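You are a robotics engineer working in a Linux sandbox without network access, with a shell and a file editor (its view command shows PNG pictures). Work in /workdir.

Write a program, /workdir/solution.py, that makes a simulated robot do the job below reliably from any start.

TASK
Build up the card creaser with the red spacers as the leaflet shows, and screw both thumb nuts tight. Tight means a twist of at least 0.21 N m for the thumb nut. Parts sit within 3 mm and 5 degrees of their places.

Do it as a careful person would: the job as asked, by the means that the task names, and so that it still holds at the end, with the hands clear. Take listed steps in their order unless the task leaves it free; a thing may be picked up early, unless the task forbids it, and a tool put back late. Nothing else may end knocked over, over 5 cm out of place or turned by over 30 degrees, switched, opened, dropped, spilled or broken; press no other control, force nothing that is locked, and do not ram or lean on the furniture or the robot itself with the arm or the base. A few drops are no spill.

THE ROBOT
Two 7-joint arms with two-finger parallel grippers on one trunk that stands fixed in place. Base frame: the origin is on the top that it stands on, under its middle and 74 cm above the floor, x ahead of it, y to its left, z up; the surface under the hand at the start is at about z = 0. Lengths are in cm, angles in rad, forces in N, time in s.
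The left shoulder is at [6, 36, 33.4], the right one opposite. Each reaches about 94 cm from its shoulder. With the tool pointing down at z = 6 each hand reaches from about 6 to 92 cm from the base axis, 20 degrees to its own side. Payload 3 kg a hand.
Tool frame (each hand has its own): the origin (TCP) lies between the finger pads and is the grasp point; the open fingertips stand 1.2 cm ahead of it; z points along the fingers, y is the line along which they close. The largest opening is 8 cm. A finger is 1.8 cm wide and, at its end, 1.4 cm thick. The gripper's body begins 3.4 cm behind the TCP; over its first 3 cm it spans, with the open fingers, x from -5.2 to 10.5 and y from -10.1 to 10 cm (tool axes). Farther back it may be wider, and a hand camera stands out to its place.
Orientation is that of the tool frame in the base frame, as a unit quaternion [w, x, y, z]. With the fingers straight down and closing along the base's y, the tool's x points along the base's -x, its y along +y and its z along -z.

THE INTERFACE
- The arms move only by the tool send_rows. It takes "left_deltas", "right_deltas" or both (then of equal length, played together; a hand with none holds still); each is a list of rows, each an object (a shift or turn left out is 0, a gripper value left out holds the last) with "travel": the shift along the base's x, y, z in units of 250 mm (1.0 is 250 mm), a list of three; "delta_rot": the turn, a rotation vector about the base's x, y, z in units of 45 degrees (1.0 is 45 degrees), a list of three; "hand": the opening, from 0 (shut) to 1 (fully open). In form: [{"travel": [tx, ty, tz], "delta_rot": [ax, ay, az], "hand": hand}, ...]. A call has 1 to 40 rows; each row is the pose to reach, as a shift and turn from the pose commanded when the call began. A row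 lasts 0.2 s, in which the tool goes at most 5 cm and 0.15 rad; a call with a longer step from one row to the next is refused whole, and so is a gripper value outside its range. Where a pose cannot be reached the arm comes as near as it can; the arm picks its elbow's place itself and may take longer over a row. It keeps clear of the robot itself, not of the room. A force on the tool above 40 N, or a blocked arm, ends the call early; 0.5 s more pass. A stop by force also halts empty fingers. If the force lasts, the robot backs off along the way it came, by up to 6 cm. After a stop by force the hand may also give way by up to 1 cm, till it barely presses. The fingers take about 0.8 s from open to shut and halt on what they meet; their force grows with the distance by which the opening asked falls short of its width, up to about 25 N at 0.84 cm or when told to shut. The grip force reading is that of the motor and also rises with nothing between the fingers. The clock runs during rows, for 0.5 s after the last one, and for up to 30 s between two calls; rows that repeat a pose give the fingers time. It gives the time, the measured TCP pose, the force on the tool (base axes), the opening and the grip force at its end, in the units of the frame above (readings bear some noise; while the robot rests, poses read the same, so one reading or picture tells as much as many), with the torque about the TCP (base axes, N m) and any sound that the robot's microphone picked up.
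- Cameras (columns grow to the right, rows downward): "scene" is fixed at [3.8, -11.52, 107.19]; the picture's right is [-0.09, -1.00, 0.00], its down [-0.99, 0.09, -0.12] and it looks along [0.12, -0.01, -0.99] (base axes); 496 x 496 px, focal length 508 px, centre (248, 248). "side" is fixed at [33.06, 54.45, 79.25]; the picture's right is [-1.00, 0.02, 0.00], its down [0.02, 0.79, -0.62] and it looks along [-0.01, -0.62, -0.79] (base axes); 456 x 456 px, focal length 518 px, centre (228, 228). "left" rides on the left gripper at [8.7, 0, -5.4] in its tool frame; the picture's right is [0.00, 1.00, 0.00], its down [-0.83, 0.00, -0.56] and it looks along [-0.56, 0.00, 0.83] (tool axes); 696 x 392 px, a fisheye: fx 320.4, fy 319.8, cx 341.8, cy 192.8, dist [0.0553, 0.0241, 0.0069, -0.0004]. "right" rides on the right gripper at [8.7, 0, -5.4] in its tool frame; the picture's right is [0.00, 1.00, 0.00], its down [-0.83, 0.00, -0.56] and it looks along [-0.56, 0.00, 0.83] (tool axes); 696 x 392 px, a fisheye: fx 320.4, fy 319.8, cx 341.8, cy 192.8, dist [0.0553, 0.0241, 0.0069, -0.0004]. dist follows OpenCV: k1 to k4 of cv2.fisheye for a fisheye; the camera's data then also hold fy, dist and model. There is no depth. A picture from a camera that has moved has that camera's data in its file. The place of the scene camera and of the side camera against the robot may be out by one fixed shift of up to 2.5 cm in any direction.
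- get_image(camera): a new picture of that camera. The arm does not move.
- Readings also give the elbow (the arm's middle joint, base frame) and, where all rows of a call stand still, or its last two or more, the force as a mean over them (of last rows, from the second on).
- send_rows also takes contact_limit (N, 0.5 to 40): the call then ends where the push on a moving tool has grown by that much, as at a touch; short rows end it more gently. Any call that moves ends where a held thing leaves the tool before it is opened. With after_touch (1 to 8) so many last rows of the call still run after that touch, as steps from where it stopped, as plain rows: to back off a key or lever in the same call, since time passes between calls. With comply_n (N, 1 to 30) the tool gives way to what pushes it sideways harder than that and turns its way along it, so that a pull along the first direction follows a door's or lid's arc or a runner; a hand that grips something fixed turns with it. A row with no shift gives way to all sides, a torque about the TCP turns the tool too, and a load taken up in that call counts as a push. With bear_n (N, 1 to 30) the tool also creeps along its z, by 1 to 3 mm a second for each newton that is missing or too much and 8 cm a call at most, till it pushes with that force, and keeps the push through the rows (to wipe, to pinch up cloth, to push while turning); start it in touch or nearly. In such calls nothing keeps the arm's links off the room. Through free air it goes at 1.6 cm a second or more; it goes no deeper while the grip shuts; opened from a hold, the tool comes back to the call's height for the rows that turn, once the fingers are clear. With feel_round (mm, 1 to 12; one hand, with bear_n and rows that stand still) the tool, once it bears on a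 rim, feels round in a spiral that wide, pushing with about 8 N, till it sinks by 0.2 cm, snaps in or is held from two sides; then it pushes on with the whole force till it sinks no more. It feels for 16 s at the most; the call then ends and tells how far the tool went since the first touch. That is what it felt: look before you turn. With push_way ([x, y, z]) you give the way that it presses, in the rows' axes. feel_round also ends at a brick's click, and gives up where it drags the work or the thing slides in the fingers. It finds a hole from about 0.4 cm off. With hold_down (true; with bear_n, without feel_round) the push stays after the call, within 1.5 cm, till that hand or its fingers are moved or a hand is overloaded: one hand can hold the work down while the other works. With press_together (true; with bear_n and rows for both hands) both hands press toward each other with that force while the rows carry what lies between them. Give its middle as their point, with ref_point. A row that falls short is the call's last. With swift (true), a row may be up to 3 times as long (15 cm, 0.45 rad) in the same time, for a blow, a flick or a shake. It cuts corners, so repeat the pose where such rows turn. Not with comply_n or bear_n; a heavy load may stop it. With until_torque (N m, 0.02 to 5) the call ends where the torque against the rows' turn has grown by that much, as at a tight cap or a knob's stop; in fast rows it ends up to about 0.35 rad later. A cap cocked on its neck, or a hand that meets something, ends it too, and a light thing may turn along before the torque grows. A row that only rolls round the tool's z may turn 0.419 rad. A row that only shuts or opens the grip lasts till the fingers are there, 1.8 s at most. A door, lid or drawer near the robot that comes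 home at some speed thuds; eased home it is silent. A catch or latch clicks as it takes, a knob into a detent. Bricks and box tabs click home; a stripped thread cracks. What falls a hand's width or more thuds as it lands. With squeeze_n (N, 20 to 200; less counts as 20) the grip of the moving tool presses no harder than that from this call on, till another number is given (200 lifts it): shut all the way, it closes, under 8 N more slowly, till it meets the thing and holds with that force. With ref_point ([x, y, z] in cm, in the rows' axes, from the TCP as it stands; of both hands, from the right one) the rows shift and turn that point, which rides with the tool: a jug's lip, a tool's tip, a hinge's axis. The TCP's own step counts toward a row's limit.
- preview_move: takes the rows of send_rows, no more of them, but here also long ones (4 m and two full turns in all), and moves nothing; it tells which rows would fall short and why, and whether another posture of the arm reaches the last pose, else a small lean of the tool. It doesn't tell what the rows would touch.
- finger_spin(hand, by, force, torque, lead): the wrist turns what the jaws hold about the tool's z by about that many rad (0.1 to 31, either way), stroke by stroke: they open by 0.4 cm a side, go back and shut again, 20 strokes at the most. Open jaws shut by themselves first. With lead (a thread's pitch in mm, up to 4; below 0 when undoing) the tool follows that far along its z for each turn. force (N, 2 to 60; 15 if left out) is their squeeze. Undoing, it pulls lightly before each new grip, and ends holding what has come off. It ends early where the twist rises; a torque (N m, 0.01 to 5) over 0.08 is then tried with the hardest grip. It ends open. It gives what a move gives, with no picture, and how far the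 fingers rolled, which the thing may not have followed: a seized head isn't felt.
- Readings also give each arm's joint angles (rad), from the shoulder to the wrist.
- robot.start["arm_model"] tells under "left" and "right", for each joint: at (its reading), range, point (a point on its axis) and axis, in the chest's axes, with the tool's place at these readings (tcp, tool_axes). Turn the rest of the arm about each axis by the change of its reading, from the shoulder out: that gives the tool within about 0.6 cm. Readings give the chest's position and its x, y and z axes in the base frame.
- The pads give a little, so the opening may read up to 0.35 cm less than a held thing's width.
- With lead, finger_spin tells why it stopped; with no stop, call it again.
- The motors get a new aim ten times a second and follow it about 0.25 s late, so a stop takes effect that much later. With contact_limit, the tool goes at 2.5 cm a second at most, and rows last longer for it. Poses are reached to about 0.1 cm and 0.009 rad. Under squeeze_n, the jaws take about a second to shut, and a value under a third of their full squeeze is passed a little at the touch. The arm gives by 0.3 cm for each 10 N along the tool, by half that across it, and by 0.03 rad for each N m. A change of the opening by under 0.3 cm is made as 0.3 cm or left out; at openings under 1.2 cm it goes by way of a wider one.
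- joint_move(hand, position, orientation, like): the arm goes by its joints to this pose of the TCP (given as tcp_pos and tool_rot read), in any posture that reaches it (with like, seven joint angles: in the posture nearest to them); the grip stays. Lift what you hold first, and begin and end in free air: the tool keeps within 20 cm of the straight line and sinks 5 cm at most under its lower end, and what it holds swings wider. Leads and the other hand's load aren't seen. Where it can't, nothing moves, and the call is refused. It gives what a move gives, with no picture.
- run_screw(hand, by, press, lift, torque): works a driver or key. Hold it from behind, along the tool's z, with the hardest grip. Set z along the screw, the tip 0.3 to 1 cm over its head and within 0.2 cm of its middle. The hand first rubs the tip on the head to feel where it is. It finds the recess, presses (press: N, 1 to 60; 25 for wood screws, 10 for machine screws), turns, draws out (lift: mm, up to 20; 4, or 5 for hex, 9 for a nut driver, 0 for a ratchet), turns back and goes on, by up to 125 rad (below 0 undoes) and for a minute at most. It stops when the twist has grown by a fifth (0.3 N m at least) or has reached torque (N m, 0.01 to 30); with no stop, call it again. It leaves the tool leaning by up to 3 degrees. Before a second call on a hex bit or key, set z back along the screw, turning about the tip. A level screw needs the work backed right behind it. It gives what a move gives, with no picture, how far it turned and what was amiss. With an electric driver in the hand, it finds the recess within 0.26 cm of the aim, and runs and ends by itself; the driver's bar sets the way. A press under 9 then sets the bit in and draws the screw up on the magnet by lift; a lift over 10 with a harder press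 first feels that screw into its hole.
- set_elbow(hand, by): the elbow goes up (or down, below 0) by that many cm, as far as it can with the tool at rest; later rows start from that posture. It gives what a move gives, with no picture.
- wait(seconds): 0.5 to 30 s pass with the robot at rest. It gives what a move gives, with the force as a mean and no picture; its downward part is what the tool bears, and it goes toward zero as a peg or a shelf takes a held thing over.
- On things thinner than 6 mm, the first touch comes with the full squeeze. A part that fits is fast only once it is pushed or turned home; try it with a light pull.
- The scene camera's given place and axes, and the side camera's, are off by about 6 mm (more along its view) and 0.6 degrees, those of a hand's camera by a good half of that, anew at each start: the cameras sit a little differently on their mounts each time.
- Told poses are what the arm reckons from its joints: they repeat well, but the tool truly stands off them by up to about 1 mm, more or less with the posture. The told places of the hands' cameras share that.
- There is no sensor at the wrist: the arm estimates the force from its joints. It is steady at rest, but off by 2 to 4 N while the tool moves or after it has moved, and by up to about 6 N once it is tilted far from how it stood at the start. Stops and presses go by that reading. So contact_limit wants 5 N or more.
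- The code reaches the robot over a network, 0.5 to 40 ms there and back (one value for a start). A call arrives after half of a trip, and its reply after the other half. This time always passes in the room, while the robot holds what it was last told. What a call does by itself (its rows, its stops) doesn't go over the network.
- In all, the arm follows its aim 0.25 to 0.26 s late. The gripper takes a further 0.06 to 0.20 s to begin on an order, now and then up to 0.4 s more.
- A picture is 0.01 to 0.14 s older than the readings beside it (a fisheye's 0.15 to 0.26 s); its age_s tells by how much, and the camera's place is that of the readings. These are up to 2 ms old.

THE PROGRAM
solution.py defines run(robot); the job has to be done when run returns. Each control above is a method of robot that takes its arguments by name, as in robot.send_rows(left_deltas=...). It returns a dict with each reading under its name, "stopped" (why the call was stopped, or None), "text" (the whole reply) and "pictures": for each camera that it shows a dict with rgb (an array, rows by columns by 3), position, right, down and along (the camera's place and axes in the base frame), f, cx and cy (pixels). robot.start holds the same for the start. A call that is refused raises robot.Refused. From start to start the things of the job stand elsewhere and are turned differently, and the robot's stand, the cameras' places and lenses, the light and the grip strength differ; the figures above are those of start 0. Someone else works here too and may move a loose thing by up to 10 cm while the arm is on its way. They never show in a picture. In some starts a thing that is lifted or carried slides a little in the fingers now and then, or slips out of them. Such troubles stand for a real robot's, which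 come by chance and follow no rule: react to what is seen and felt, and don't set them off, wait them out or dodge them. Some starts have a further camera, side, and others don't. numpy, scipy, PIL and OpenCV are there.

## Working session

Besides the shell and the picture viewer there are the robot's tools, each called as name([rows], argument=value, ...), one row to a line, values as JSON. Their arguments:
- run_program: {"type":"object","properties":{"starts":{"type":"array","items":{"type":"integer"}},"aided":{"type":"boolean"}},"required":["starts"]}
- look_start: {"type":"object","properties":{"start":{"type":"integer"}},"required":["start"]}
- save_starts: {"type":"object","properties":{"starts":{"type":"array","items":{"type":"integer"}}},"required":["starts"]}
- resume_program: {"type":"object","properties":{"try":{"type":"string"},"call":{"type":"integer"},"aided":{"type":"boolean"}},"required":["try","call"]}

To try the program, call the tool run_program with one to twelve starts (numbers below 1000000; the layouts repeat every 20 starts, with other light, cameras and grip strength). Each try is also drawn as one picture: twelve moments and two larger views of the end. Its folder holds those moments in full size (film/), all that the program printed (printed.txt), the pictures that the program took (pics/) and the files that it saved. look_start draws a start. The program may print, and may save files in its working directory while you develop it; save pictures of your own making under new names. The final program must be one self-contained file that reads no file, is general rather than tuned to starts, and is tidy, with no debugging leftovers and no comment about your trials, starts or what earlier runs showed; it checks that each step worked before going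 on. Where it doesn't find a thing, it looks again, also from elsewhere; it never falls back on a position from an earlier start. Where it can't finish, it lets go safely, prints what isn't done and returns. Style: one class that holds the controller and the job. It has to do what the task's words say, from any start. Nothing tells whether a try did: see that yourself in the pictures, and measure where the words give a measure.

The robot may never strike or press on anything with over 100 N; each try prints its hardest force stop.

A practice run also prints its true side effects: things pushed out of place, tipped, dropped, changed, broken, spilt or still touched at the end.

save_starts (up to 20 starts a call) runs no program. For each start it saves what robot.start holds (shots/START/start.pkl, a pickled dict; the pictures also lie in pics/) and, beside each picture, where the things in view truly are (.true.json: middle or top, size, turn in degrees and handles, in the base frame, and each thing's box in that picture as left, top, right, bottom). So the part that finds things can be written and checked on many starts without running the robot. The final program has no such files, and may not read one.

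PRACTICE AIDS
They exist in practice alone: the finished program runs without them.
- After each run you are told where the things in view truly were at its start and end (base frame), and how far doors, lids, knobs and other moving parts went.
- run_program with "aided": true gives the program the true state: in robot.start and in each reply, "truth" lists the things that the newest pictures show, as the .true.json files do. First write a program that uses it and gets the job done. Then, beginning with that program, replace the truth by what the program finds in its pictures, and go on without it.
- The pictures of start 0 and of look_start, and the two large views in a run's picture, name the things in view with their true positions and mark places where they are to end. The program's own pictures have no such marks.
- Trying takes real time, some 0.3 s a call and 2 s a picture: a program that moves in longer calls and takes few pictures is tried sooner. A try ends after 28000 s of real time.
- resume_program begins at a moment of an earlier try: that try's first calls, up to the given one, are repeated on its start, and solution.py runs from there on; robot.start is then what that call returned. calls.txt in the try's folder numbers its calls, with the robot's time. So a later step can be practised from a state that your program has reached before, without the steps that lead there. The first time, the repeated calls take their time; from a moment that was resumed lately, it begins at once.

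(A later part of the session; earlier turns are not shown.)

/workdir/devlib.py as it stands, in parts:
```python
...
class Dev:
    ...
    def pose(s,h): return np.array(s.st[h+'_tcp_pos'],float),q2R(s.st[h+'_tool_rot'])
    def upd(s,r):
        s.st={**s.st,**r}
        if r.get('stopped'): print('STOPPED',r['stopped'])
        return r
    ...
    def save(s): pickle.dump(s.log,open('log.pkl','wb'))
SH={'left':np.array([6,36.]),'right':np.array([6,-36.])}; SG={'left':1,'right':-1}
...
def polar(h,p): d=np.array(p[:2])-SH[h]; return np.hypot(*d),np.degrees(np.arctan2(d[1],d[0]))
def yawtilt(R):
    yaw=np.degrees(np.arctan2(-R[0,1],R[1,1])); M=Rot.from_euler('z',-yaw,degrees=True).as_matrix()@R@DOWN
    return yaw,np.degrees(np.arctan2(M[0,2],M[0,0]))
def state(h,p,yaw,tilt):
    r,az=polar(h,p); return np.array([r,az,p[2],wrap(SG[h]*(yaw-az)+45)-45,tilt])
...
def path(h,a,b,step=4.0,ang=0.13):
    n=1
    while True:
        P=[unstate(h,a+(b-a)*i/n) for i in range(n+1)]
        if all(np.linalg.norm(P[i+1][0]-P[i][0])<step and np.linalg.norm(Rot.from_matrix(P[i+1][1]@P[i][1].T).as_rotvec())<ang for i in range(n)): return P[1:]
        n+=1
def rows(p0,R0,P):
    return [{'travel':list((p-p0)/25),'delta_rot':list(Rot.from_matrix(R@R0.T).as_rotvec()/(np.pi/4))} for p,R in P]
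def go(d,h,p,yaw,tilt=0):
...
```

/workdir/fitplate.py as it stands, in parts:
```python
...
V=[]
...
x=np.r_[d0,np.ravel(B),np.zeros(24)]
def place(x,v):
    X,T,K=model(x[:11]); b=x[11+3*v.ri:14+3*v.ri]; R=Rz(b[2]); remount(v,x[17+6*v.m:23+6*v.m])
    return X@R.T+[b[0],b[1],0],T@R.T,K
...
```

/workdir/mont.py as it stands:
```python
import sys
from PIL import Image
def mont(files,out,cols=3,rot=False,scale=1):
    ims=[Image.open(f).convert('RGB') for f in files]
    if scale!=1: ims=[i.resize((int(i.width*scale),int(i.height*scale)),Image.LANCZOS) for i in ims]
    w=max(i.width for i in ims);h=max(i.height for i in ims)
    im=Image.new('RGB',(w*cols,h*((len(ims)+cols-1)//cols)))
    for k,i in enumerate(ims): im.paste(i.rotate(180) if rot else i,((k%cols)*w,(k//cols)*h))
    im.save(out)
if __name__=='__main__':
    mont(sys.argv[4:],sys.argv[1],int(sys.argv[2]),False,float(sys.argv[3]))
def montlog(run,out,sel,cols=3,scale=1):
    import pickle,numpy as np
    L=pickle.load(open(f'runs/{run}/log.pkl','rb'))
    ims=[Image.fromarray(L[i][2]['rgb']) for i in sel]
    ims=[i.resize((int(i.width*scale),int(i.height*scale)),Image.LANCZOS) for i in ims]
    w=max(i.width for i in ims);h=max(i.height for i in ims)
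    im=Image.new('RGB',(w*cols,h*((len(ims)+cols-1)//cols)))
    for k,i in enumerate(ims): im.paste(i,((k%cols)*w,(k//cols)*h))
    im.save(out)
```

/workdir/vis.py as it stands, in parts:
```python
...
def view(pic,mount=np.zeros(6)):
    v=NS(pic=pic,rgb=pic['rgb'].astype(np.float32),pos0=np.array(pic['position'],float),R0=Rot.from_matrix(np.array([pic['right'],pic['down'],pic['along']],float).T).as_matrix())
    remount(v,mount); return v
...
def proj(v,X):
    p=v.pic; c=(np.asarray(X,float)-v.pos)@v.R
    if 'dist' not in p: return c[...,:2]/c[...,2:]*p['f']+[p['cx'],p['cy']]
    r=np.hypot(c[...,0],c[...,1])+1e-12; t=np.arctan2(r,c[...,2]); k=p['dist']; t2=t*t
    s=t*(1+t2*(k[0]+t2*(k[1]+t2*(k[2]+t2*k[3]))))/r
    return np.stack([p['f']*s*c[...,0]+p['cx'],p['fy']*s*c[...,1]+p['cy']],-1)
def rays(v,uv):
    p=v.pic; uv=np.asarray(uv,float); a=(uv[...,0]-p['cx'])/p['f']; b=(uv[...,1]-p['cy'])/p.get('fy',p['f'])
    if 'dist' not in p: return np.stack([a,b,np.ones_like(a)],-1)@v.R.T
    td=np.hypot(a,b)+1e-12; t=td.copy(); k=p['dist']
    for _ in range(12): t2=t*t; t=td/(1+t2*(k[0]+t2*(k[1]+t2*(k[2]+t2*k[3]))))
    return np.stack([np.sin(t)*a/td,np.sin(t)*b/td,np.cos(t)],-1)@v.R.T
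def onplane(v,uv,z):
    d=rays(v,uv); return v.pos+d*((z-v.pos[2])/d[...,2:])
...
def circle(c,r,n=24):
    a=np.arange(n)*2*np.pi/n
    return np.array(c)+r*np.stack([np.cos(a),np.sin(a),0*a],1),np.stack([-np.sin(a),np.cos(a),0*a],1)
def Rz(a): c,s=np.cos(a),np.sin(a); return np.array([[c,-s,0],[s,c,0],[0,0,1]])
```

```bash
cd /workdir; cat >> fitplate.py <<'E'
print()
for i,(v,(uv,n,ok)) in enumerate(zip(V,O)):
    X,T,K=place(x,v); c=np.r_[x[11+3*v.ri:13+3*v.ri],1.3]
    def g(p): return np.einsum('ij,ij->i',proj(v,(X-c)@Rz(p[3]).T+c+p[:3])-uv,n)[ok]
    s=least_squares(g,np.zeros(4),loss='cauchy',f_scale=.3)
    print(v.m,i%10,(s.x*[10,10,10,57.3]).round(2),np.median(abs(s.fun)).round(2),[round(float(np.median(s.fun[K[ok]==k])),1) if (K[ok]==k).sum()>3 else None for k in range(8)])
from PIL import Image
out=[]
for i in (6,16,21,36):
    v=V[i];X,T,K=place(x,v);uv,n,ok=O[i];P=proj(v,X);c=P.mean(0).astype(int);x0,y0=max(c[0]-150,0),max(c[1]-110,0)
    im=cv2.resize(v.pic['rgb'][y0:y0+220,x0:x0+300],None,fx=3,fy=3,interpolation=cv2.INTER_CUBIC)
    for p,q,o in zip(P,uv,ok):
        cv2.circle(im,tuple((((p-[x0,y0]+.5)*3-.5)*16).astype(int)),20,(255,0,0),-1,cv2.LINE_AA,4)
        if o: cv2.circle(im,tuple((((q-[x0,y0]+.5)*3-.5)*16).astype(int)),14,(0,0,255),-1,cv2.LINE_AA,4)
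    out.append(im)
Image.fromarray(np.vstack([np.hstack(out[:2]),np.hstack(out[2:])])).save('v/a.png')
E
python3 fitplate.py | tail -40
```

```text
0 0 [-0.13 -0.37  0.5  -0.09] 0.35 [-0.2, None, -0.3, 0.6, 0.2, -0.4, None, None]
0 1 [ 0.13 -0.48  0.05 -0.08] 0.26 [-0.1, None, -0.1, 0.9, 0.1, -0.3, None, None]
0 2 [ 0.25  0.28  0.27 -0.07] 0.25 [None, -0.1, 0.1, 0.3, 0.2, -0.3, 0.1, 0.1]
0 3 [-0.43 -0.39 -0.41 -0.  ] 0.23 [None, 0.0, 0.3, 0.1, 0.2, -0.3, 0.2, 0.0]
0 4 [-0.14 -0.51 -0.33 -0.25] 0.24 [None, 0.2, 0.2, -0.1, 0.2, -0.2, 0.1, None]
0 5 [-0.07 -0.1  -0.27 -0.03] 0.28 [0.2, -0.4, None, 0.1, 0.3, -0.4, 0.0, 0.0]
0 6 [-0.02  0.02 -0.24 -0.  ] 0.24 [0.3, -0.1, None, 0.2, 0.3, -0.2, 0.4, 0.2]
0 7 [ 0.18 -0.2  -0.58 -0.1 ] 0.25 [0.1, 0.1, None, -0.1, 0.3, -0.2, 0.6, 0.2]
0 8 [0.24 0.09 0.57 0.12] 0.21 [-0.1, 0.1, -0.3, 0.2, 0.2, -0.3, 0.2, 0.1]
0 9 [-0.15 -0.41 -0.15 -0.1 ] 0.21 [0.0, None, -0.1, 0.4, 0.1, -0.3, 0.1, None]
1 0 [ 0.08 -0.02  0.65 -0.13] 0.23 [-0.1, 0.2, -0.2, None, 0.2, -0.3, None, None]
1 1 [ 0.05 -0.15 -0.09 -0.12] 0.18 [-0.2, 0.3, -0.1, None, 0.3, -0.0, None, None]
1 2 [-0.03  0.01  0.27 -0.01] 0.3 [None, 0.3, 0.5, -0.2, 0.2, -0.3, -0.0, 0.3]
1 3 [-0.02  0.09  0.03  0.03] 0.22 [None, -0.0, 0.3, 0.2, 0.1, -0.4, -0.1, -0.1]
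1 4 [0.28 0.43 0.44 0.1 ] 0.28 [None, -0.2, 0.2, 0.5, 0.1, -0.1, 0.5, -0.3]
1 5 [ 0.21 -0.25 -0.65 -0.01] 0.24 [0.2, 0.2, None, -0.3, 0.3, -0.2, 0.0, 0.1]
1 6 [-0.08  0.11 -0.51  0.08] 0.21 [0.5, -0.0, None, -0.0, 0.4, -0.1, -0.0, 0.0]
1 7 [ 0.29  0.23 -0.26  0.05] 0.26 [0.3, -0.5, None, 0.2, 0.4, -0.1, -0.0, 0.1]
1 8 [ 0.09  0.01  0.46 -0.04] 0.21 [-0.1, -0.0, -0.3, 0.1, 0.2, -0.3, 0.2, -0.2]
1 9 [-0.13  0.88 -0.33 -0.05] 0.22 [-0.1, 0.4, -0.0, None, 0.1, -0.3, None, 0.2]
2 0 [ 0.07  0.22  1.62 -0.03] 0.24 [-0.1, None, -0.1, 0.1, None, -0.3, None, 0.2]
2 1 [-0.16  0.3   0.59  0.21] 0.1 [-0.3, None, -0.1, 0.1, None, -0.0, None, 0.0]
2 2 [ 0.02 -0.1   0.1   0.05] 0.16 [None, None, 0.1, -0.0, 0.3, None, None, -0.0]
2 3 [-0.37  0.51 -0.81  0.03] 0.3 [None, 0.4, 0.2, None, 0.1, -0.2, 0.0, -0.1]
2 4 [ 0.26 -0.36  0.21 -0.22] 0.18 [None, 0.1, 0.1, None, 0.3, -0.4, 0.0, 0.3]
2 5 [ 0.06 -0.01 -0.24 -0.04] 0.14 [0.0, None, None, -0.1, None, -0.1, None, 0.3]
2 6 [ 0.18  0.54 -0.93  0.04] 0.2 [0.1, 0.2, None, None, 0.3, -0.1, 0.1, 0.5]
2 7 [ 0.12  0.48 -0.87 -0.05] 0.2 [-0.0, 0.2, None, None, 0.3, -0.1, 0.2, 0.5]
2 8 [ 0.28 -0.01  0.48 -0.06] 0.17 [-0.1, 0.1, -0.2, None, 0.2, -0.3, None, -0.0]
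2 9 [-0.04 -0.08  0.23 -0.09] 0.18 [0.0, None, 0.0, 1.1, 0.5, -0.2, None, None]
3 0 [ 0.4  -0.2   0.61 -0.05] 0.18 [-0.1, 0.4, -0.1, None, -0.0, -0.3, None, -0.1]
3 1 [ 0.01 -0.15  0.37  0.02] 0.16 [-0.1, 0.5, -0.1, None, 0.1, 0.0, None, -0.3]
3 2 [ 0.14 -0.05 -0.08 -0.11] 0.24 [None, 0.0, 0.3, None, 0.2, -0.2, -0.3, -0.2]
3 3 [-0.29  0.22 -0.74 -0.04] 0.27 [None, 0.1, 0.4, None, -0.0, -0.1, -0.3, -0.3]
3 4 [-0.04 -0.14 -0.09  0.  ] 0.18 [None, None, 0.1, -0.1, 0.2, 0.1, None, -0.3]
3 5 [-0.39 -0.26 -0.06  0.03] 0.22 [0.1, 0.3, None, None, 0.1, -0.1, -0.3, -0.1]
3 6 [ 0.22  0.22 -0.15  0.1 ] 0.24 [0.4, 0.3, None, None, 0.2, 0.0, -0.1, -0.2]
3 7 [-0.05 -0.06 -0.26  0.2 ] 0.22 [0.1, None, None, -0.2, None, -0.1, None, -0.2]
3 8 [-0.13 -0.21  0.9   0.08] 0.17 [-0.1, 0.3, -0.2, None, 0.1, -0.2, None, -0.2]
3 9 [ 0.01  0.29  0.28 -0.08] 0.23 [0.0, 0.2, 0.0, None, -0.1, -0.4, None, -0.3]
```

View /workdir/v/a.png

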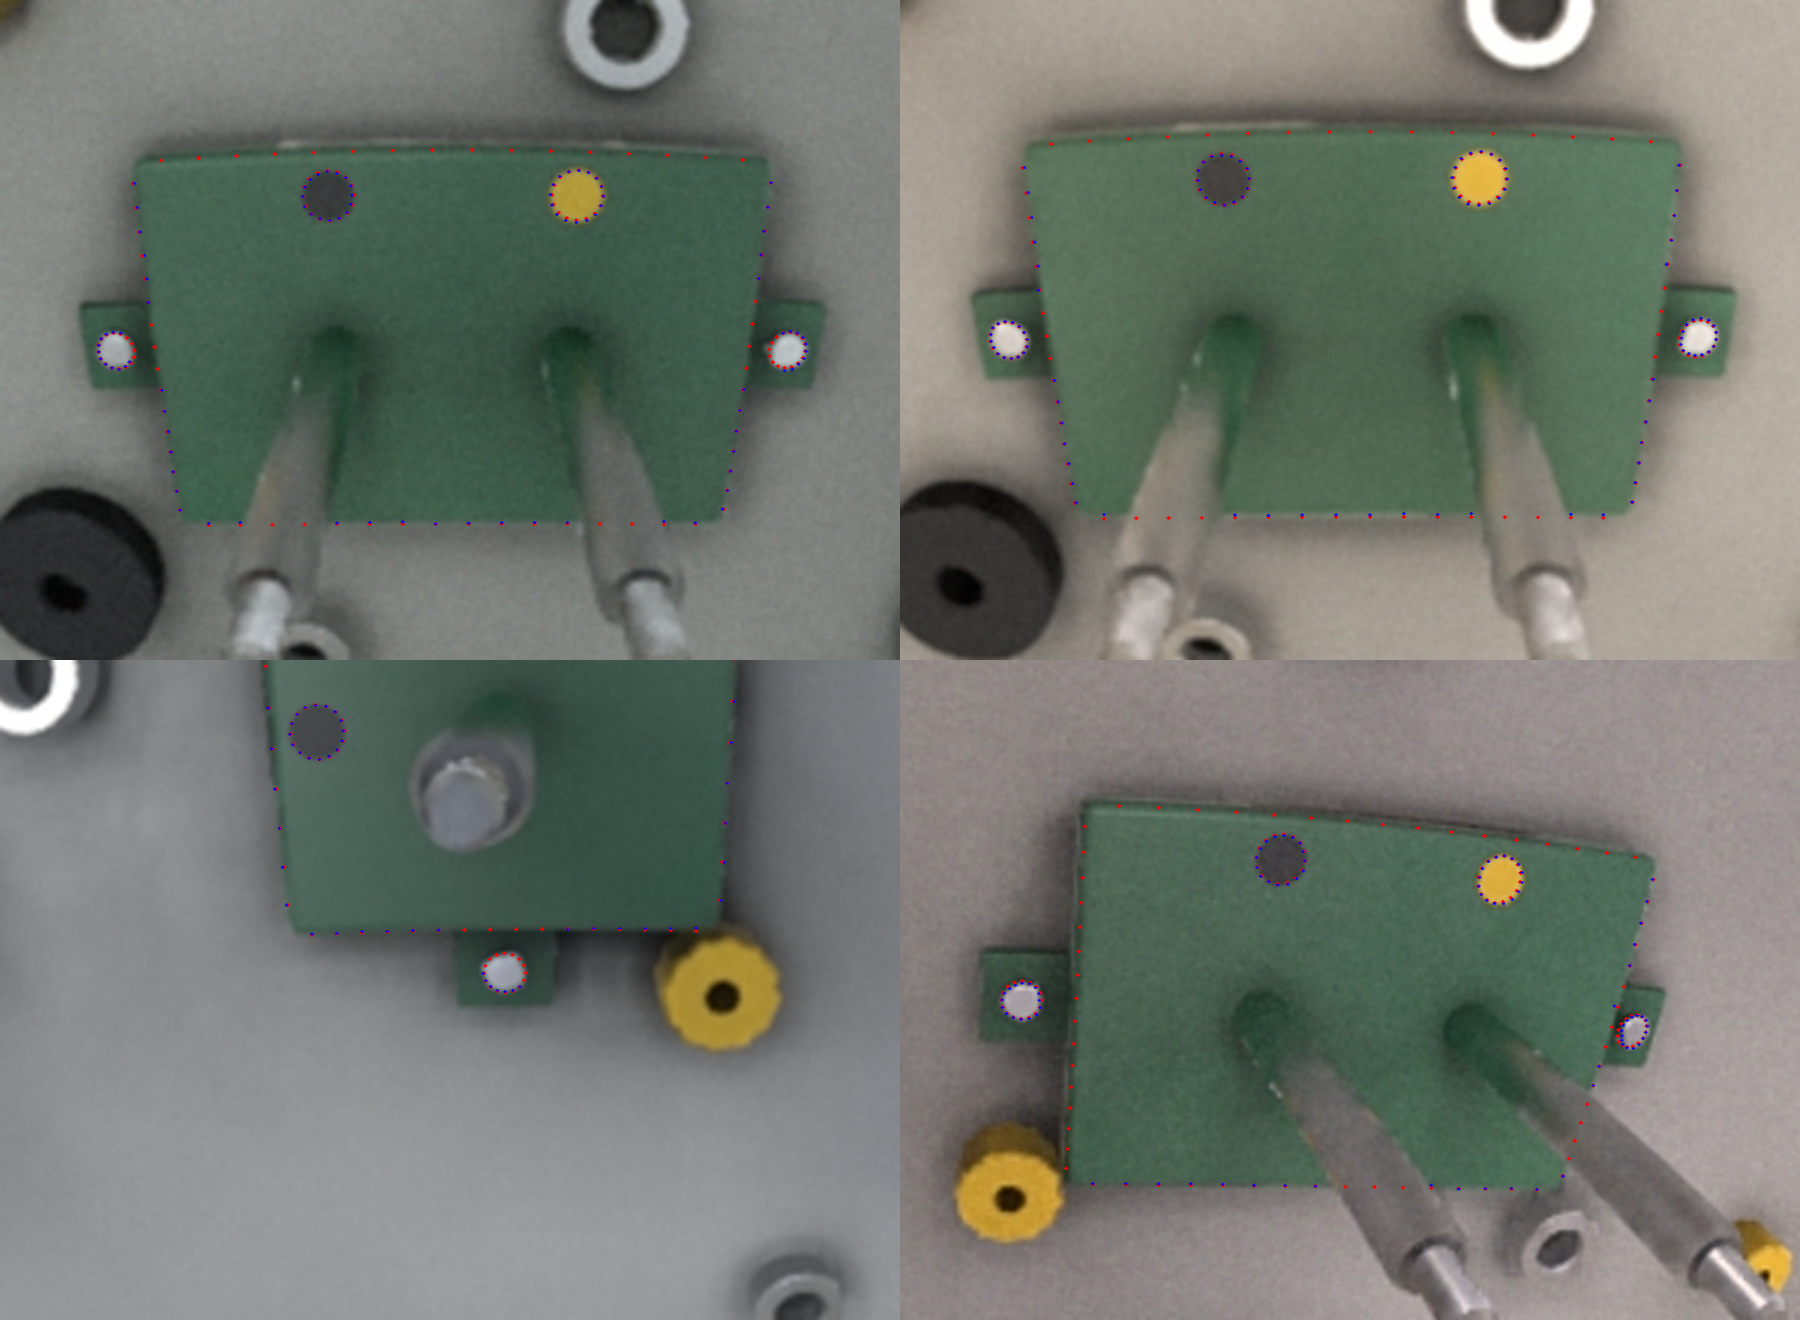

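```bash
cd /workdir; cat > solution.py <<'E'
import sys,time; sys.path.insert(0,'/workdir')
from devlib import *
def prev(d,h,xy,yaw,z=1.2):
    p0,R0=d.pose(h); a=state(h,p0,*yawtilt(R0)); b=state(h,[*xy,20],yaw,0); c=state(h,[*xy,z],yaw,0)
    P=path(h,a,b,10,0.4); n=len(P); P+=path(h,b,c,5)
    r=d.r.preview_move(**{h+'_deltas':rows(p0,R0,P)})
    return n,r['text']
def run(robot):
    d=Dev(robot)
    for h in SH:
        p=d.pose(h)[0]; go(d,h,[p[0],p[1],38],0)
    for h in SH: go(d,h,[38,SG[h]*46,45],0)
    r=d.upd(robot.set_elbow(hand='left',by=20)); print(r['text'])
    for h,xy in [('right',(29.6,-45.7)),('right',(26.4,-28)),('left',(31,36.2)),('left',(24,20)),('right',(20.4,39)),('right',(4.2,21.7)),('right',(15.9,29.7)),('left',(3.1,-19)),('left',(3.5,-10.7)),('right',(3.5,-10.7)),('left',(10.6,-0.3)),('left',(19.3,-38.4))]:
        t=time.time()
        print('==',h,xy,np.round(polar(h,xy)))
        for yaw in range(-180,180,45):
            n,tx=prev(d,h,xy,yaw); print('  ',yaw,n,tx.replace('hand would fall short','').replace('row','')[:150])
        print(time.time()-t)
E
```

```text
(no output)
```

run_program(starts=[0])

```text
start 0: the program ran to its end; ended at 9 s after 101 calls; force stops 0; side effects: none; picture: runs/006_start0/film.png
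truly, at the start (base frame, cm): steel collar middle [15.7, 0.8, 0.6], turned 99.0 degrees; creasing wheel middle [17.5, 22.4, 0.8], turned 59.0 degrees; long spacer middle [38.2, 26.4, 2.4], turned -80.0 degrees; creasing wheel middle [32.6, 14.7, 0.8], turned -110.0 degrees; steel collar middle [33.4, -7.4, 0.6], turned 88.0 degrees; steel collar middle [25.2, 13.5, 0.6], turned 100.0 degrees; rubber roller middle [40.4, -9.9, 0.8], turned -103.0 degrees; long spacer middle [29.6, -45.7, 2.4], turned 34.0 degrees; rubber roller middle [30.6, -14.4, 0.8], turned 89.0 degrees; steel collar middle [9.5, -24.1, 0.6], turned -140.0 degrees; shaft bridge middle [35.4, -23.8, 0.5], turned 29.0 degrees; thumb nut middle [13.7, -14.2, 0.9], turned -8.0 degrees; thumb nut middle [33.0, -36.5, 0.9], turned -2.0 degrees; creaser leaflet middle [57.3, -10.5, 13.3], turned -90.0 degrees; short spacer middle [25.0, -35.0, 1.6], turned -90.0 degrees
truly, at the end (base frame, cm): steel collar middle [15.7, 0.8, 0.6], turned 99.0 degrees; creasing wheel middle [17.5, 22.4, 0.8], turned 59.0 degrees; long spacer middle [38.2, 26.4, 2.4], turned -80.0 degrees; creasing wheel middle [32.6, 14.7, 0.8], turned -110.0 degrees; steel collar middle [33.4, -7.4, 0.6], turned 88.0 degrees; steel collar middle [25.2, 13.5, 0.6], turned 100.0 degrees; rubber roller middle [40.4, -9.9, 0.8], turned -103.0 degrees; long spacer middle [29.6, -45.7, 2.4], turned 34.0 degrees; rubber roller middle [30.6, -14.4, 0.8], turned 89.0 degrees; steel collar middle [9.5, -24.1, 0.6], turned -140.0 degrees; shaft bridge middle [35.4, -23.8, 0.5], turned 29.0 degrees; thumb nut middle [13.7, -14.2, 0.9], turned -8.0 degrees; thumb nut middle [33.0, -36.5, 0.9], turned -2.0 degrees
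1 is at the shoulder); short by 4.7 cm and 0.0 rad; another posture of the arm reaches the last pose)
   135 7 right :  9, 10 ( 9: joint 2, 4 at its end (1 is at the shoulder); short by 4.7 cm and 0.0 rad; another posture of the arm reaches the last pose)
6.1959898471832275
== left (10.6, -0.3) [ 37. -83.]
   -180 8 every  is in reach
   -135 7 every  is in reach
   -90 7 left :  9, 10, 11 ( 9: the arm would meet the robot's body; short by 1.3 cm and 0.0 rad; no clear posture reaches the last pose from here)
   -45 7 every  is in reach
   0 7 left :  9, 10, 11 ( 9: the arm would meet the robot's body; short by 2.9 cm and 0.0 rad; no clear posture reaches the last pose from here; it does wit
   45 7 left :  10, 11 ( 10: the arm would meet the robot's body; short by 3.5 cm and 0.0 rad; another posture of the arm reaches the last pose)
   90 12 left :  9, 10, 11, 12, 13, 14, 15, 16 ( 9: the arm would meet the robot's body; short by 0.7 cm and 0.75 rad; no clear posture reaches the last pose f
   135 10 left :  9, 10, 11, 12, 13, 14 ( 9: the arm would meet the robot's body; short by 1.3 cm and 1.1 rad; another posture of the arm reaches the last pose)
5.078441143035889
== left (19.3, -38.4) [ 76. -80.]
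   -180 14 left :  14, 15, 16, 17, 18 ( 14: the arm would meet the other arm; short by 6.0 cm and 0.14 rad; no clear posture reaches the last pose from here)
   -135 14 left :  14, 15, 16, 17, 18 ( 14: the arm would meet the other arm; short by 6.0 cm and 0.105 rad; no clear posture reaches the last pose from here)
   -90 14 left :  14, 15, 16, 17, 18 ( 14: the arm would meet the other arm; short by 6.0 cm and 0.07 rad; no clear posture reaches the last pose from here)
   -45 14 left :  14, 15, 16, 17, 18 ( 14: the arm would meet the other arm; short by 8.1 cm and 0.052 rad; no clear posture reaches the last pose from here)
   0 14 left :  14, 15, 16, 17, 18 ( 14: the arm would meet the other arm; short by 8.1 cm and 0.0 rad; no clear posture reaches the last pose from here)
   45 14 left :  14, 15, 16, 17, 18 ( 14: the arm would meet the other arm; short by 9.2 cm and 0.052 rad; no clear posture reaches the last pose from here)
   90 14 left :  10, 11, 12, 13, 14, 15, 16, 17, 18 ( 10: the arm would meet the robot's body; short by 1.5 cm and 1.082 rad; no clear posture reaches the last
   135 14 left :  12, 13, 14, 15, 16, 17, 18 ( 12: the arm would meet the robot's body; short by 2.2 cm and 1.466 rad; no clear posture reaches the last pose fr
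7.393728733062744
```

```bash
cd /workdir; cat > short.sh <<'E'
sed -e 's/(1 is at the shoulder)//; s/the arm would meet/meet/; s/no clear posture reaches the last pose from here/NOP/; s/another posture of the arm reaches the last pose/OTHER/; s/every  is in reach/OK/; s/ and [0-9.]* rad//; s/short by//; s/\(left\|right\) : [0-9, ]*(/(/'
E
sed -n '1,3p;7,9p' runs/006_start0/printed.txt; tail -n +18 runs/006_start0/printed.txt | sh short.sh | head -100 | cut -c1-90
```

```text
t: 8.5
left_tcp_pos: [38.03, 46.0, 45.06]
left_tool_rot: [0.0, 0.0, 1.0, 0.0]
left_grip_force: 0.2
left_joint angles: [-0.058, -0.726, -0.18, 2.416, -0.12, 1.445, -0.176]
left_elbow: [-9.0, 36.59, 62.38]
right_elbow: [-8.11, -32.62, 62.7]
chest position: [-0.02, 0.01, 33.4]
chest axes: [[1.0, 0.0, 0.0], [0.0, 1.0, 0.0], [0.0, 0.0, 1.0]]
== right (29.6, -45.7) [ 26. -22.]
   -180 8 ( 9: meet the robot's body;  4.9 cm; OTHER)
   -135 6 ( 8: joint 2, 4 at its end ;  3.6 cm; OTHER)
   -90 4 ( 6: joint 2, 4 at its end ;  3.6 cm; OTHER)
   -45 3 ( 5: joint 2, 4 at its end ;  3.6 cm; OTHER)
   0 3 ( 5: joint 2, 4 at its end ;  3.6 cm; OTHER)
   45 3 ( 5: joint 2, 4 at its end ;  3.6 cm; OTHER)
   90 4 ( 5: joint 2, 4 at its end ;  0.5 cm; OTHER)
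   135 6 ( 8: joint 2, 4, 7 at its end ;  3.6 cm; OTHER)
3.4731557369232178
== right (26.4, -28) [22. 21.]
   -180 8 ( 8: meet the robot's body;  3.8 cm; OTHER)
   -135 10 ( 9: meet the robot's body;  0.6 cm; another posture of the arm reaches the las
   -90 4 ( 4: meet the robot's body;  3.9 cm; OTHER)
   -45 4 ( 4: joint 4 at its end ;  3.8 cm; OTHER
   0 4 ( 4: joint 4 at its end ;  3.8 cm; OTHER)
   45 4 ( 4: joint 4 at its end ;  3.8 cm; OTHER
   90 4 ( 4: meet the robot's body;  3.9 cm; OTHER)
   135 6 ( 6: meet the robot's body;  4.0 cm; OTHER)
3.8513474464416504
== left (31, 36.2) [25.  0.]
   -180 8 ( 8: meet the robot's body;  0.8 cm; OTHER)
   -135 6 ( 6: meet the robot's body;  0.9 cm; OTHER)
   -90 4 ( 4: meet the robot's body;  0.8 cm; OTHER)
   -45 3 ( 3: meet the robot's body;  0.8 cm; OTHER)
   0 3 ( 3: meet the robot's body;  0.8 cm; OTHER)
   45 3 ( 3: meet the robot's body;  1.9 cm; OTHER)
   90 4 ( 4: meet the robot's body;  1.9 cm; OTHER)
   135 6 ( 6: meet the robot's body;  1.7 cm; OTHER)
2.722041368484497
== left (24, 20) [ 24. -42.]
   -180 8 ( 8: joint 2, 4 at its end ;  0.5 cm; another posture of the arm reaches the las
   -135 6 ( 6: joint 2, 4 at its end ;  0.6 cm; another posture of the arm reaches the las
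   -90 5 ( 5: meet the robot's body;  2.5 cm; OTHER)
   -45 5 ( 5: joint 2, 4 at its end ;  0.5 cm; another posture of the arm reaches the last
   0 5 ( 5: joint 2, 4 at its end ;  0.5 cm; OTHER
   45 5 ( 5: joint 2, 4 at its end ;  0.5 cm; another posture of the arm reaches the last 
   90 5 ( 5: joint 2, 4 at its end ;  0.5 cm; another posture of the arm reaches the last 
   135 10 ( 9: joint 2, 7 at its end ;  0.3 cm; another posture of the arm reaches the
3.588575601577759
== right (20.4, 39) [76. 79.]
   -180 14 ( 14: meet the other arm;  4.3 cm; NOP; it
   -135 14 ( 12: meet the robot's body;  2.2 cm; no clear posture reaches the last pose f
   -90 14 ( 10: joint 7 at its end ;  1.4 cm; no clear posture reaches th
   -45 14 ( 14: meet the other arm;  6.8 cm; NOP)
   0 14 ( 14: meet the other arm;  4.8 cm; NOP)
   45 14 ( 14: meet the other arm;  4.8 cm; NOP)
   90 14 ( 14: meet the other arm;  5.0 cm; NOP)
   135 14 ( 14: meet the other arm;  3.6 cm; NOP)
9.071776151657104
== right (4.2, 21.7) [58. 92.]
   -180 12 ( 11: meet the other arm;  1.0 cm; no clear posture reaches the last pose from 
   -135 12 ( 10: meet the robot's body;  2.3 cm; no clear posture reaches the last pose f
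   -90 12 ( 8: meet the robot's body;  1.8 cm; no clear posture reaches the last p
   -45 14 ( 8: meet the robot's body;  1.2 cm; no clear posture reaches th
   0 12 ( 11: meet the other arm;  1.1 cm; NOP)
   45 12 ( 11: meet the other arm;  6.3 cm; no clear posture reaches the last pose from he
   90 12 ( 11: meet the other arm;  3.0 cm; no clear posture reaches the last pose from he
   135 12 ( 12: meet the other arm;  9.6 cm; NOP)
12.670178174972534
== right (15.9, 29.7) [66. 81.]
   -180 12 ( 12: meet the other arm;  2.5 cm; NOP)
   -135 12 ( 10: meet the robot's body;  2.2 cm; no clear posture reaches the last pose f
   -90 12 ( 9: meet the robot's body;  1.5 cm; no clear posture reaches the last pose
   -45 12 ( 12: meet the other arm;  6.7 cm; NOP)
   0 12 ( 12: meet the other arm;  4.2 cm; NOP)
   45 12 ( 12: meet the other arm;  4.5 cm; NOP)
   90 12 ( 12: meet the other arm;  8.1 cm; NOP)
   135 12 ( 12: meet the other arm;  3.7 cm; NOP)
7.389440059661865
== left (3.1, -19) [ 55. -93.]
   -180 11 ( 10: meet the other arm;  1.6 cm; NOP
   -135 11 ( 11: meet the other arm;  8.5 cm; NOP; it
   -90 11 ( 11: meet the other arm;  8.4 cm; OTHER)
   -45 11 ( 10: meet the other arm;  6.3 cm; NOP
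   0 11 ( 10: meet the other arm;  2.5 cm; NOP; 
   45 14 ( 9: meet the robot's body;  1.0 cm; no clear posture reaches the la
   90 12 ( 9: meet the robot's body;  1.5 cm; no clear posture reaches the last pose 
   135 11 ( 9: meet the robot's body;  2.4 cm; no clear posture reaches the last pose from
8.157208919525146
== left (3.5, -10.7) [ 47. -93.]
   -180 10 ( 10: meet the robot's body;  2.7 cm; NOP;
   -135 10 ( 10: meet the robot's body;  3.5 cm; NOP;
   -90 10 ( 10: meet the robot's body;  3.5 cm; NOP;
   -45 10 ( 10: meet the robot's body;  3.5 cm; NOP;
   0 10 ( 10: meet the robot's body;  3.5 cm; NOP; i
   45 14 ( 9: meet the robot's body;  0.8 cm; no clear posture reaches the la
   90 12 ( 9: meet the robot's body;  1.2 cm; another posture of the arm reaches the 
   135 10 ( 9: meet the robot's body;  2.3 cm; another posture of the arm reaches the last
8.446861505508423
== right (3.5, -10.7) [25. 96.]
   -180 8 ( 10: joint 2, 4 at its end ;  4.7 cm; NOP;
   -135 10 ( 9: joint 2, 7 at its end ;  1.3 cm; no clear posture reaches the last pos
   -90 12 ( 9: joint 2, 7 at its end ;  0.9 cm; no clear posture reaches the 
   -45 14 ( 9: joint 2, 7 at its end ;  0.6 cm; another posture of the arm re
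   0 7 ( 9: joint 2, 4 at its end ;  4.7 cm; NOP; i
   45 7 ( 9: joint 2, 4 at its end ;  4.7 cm; NOP; i
```

```bash
cd /workdir; cat > ov.py <<'E'
from vis import *
from PIL import Image
x=pickle.load(open('x.pkl','rb'))
def line(im,v,a,b,c):
    P=proj(v,np.linspace(a,b,30)); cv2.polylines(im,[P.astype(np.int32)],False,c,1)
def box(im,v,lo,hi,c):
    import itertools
    C=np.array(list(itertools.product(*zip(lo,hi))),float)
    for i in range(8):
        for j in range(i):
            if (C[i]!=C[j]).sum()==1: line(im,v,C[i],C[j],c)
if __name__=='__main__':
    L=pickle.load(open('runs/005_start3/log.pkl','rb'))
    V={i:view(L[i][2],x[17:].reshape(-1,6)[2+(L[i][1]=='right')]) for i in range(32)}
    def tri(obs):
        A=np.zeros((3,3));b=np.zeros(3)
        for i,uv in obs:
            d=rays(V[i],np.array(uv)/0.9); M=np.eye(3)-np.outer(d,d); A+=M;b+=M@V[i].pos
        return np.linalg.solve(A,b).round(1)
    print('bracket front corners',tri([(4,(790-626,513-352)),(5,(1438-1252,421-352)),(20,(1076-626,1257-1056))]),tri([(4,(787-626,554-352)),(5,(1440-1252,471-352)),(20,(1081-626,1213-1056))]))
    print('table',onplane(V[0],np.array([[530,60],[490,260],[300,287]])/.9,0).round(1),onplane(V[16],np.array([[178,30],[200,240],[350,288]])/.9,0).round(1))
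    print('leaflet',onplane(V[1],np.array([[790-626,178],[1063-626,184]])/.9,0).round(1))
    out=[]
    for i in (3,4,5,19,20,21):
        v=V[i]; im=v.pic['rgb'].copy()
        box(im,v,(-9,-2.6,12),(7.5,2.6,14),(255,0,0))
        for z in (0,6): cv2.polylines(im,[proj(v,circle((0,0,z),5)[0]).astype(np.int32)],True,(255,255,0),1)
        line(im,v,(0,0,14),(-25,0,80),(0,255,0))
        for s in (1,-1):
            for z in (0,14,33): cv2.polylines(im,[proj(v,circle((6,36*s,z),7 if z==0 else 5.5)[0]).astype(np.int32)],True,(255,0,255),1)
        out.append(im)
    Image.fromarray(np.vstack([np.hstack(out[:3]),np.hstack(out[3:])])).save('v/a.png')
E
python3 ov.py; python3 mont.py v/b.png 5 0.85 shots/{1,2,3,4,6,7,9,10,12,13}/pics/000_side.png
```

```text
bracket front corners [ 7.9  2.4 10.3] [ 7.3 -2.7  9.9]
table [[32.5 71.9  0. ]
 [68.  72.2  0. ]
 [71.8 36.6  0. ]] [[ 30.  -55.7   0. ]
 [ 62.5 -55.8   0. ]
 [ 72.3 -30.4   0. ]]
leaflet [[49.1 -7.7  0. ]
 [49.9 34.3  0. ]]
```

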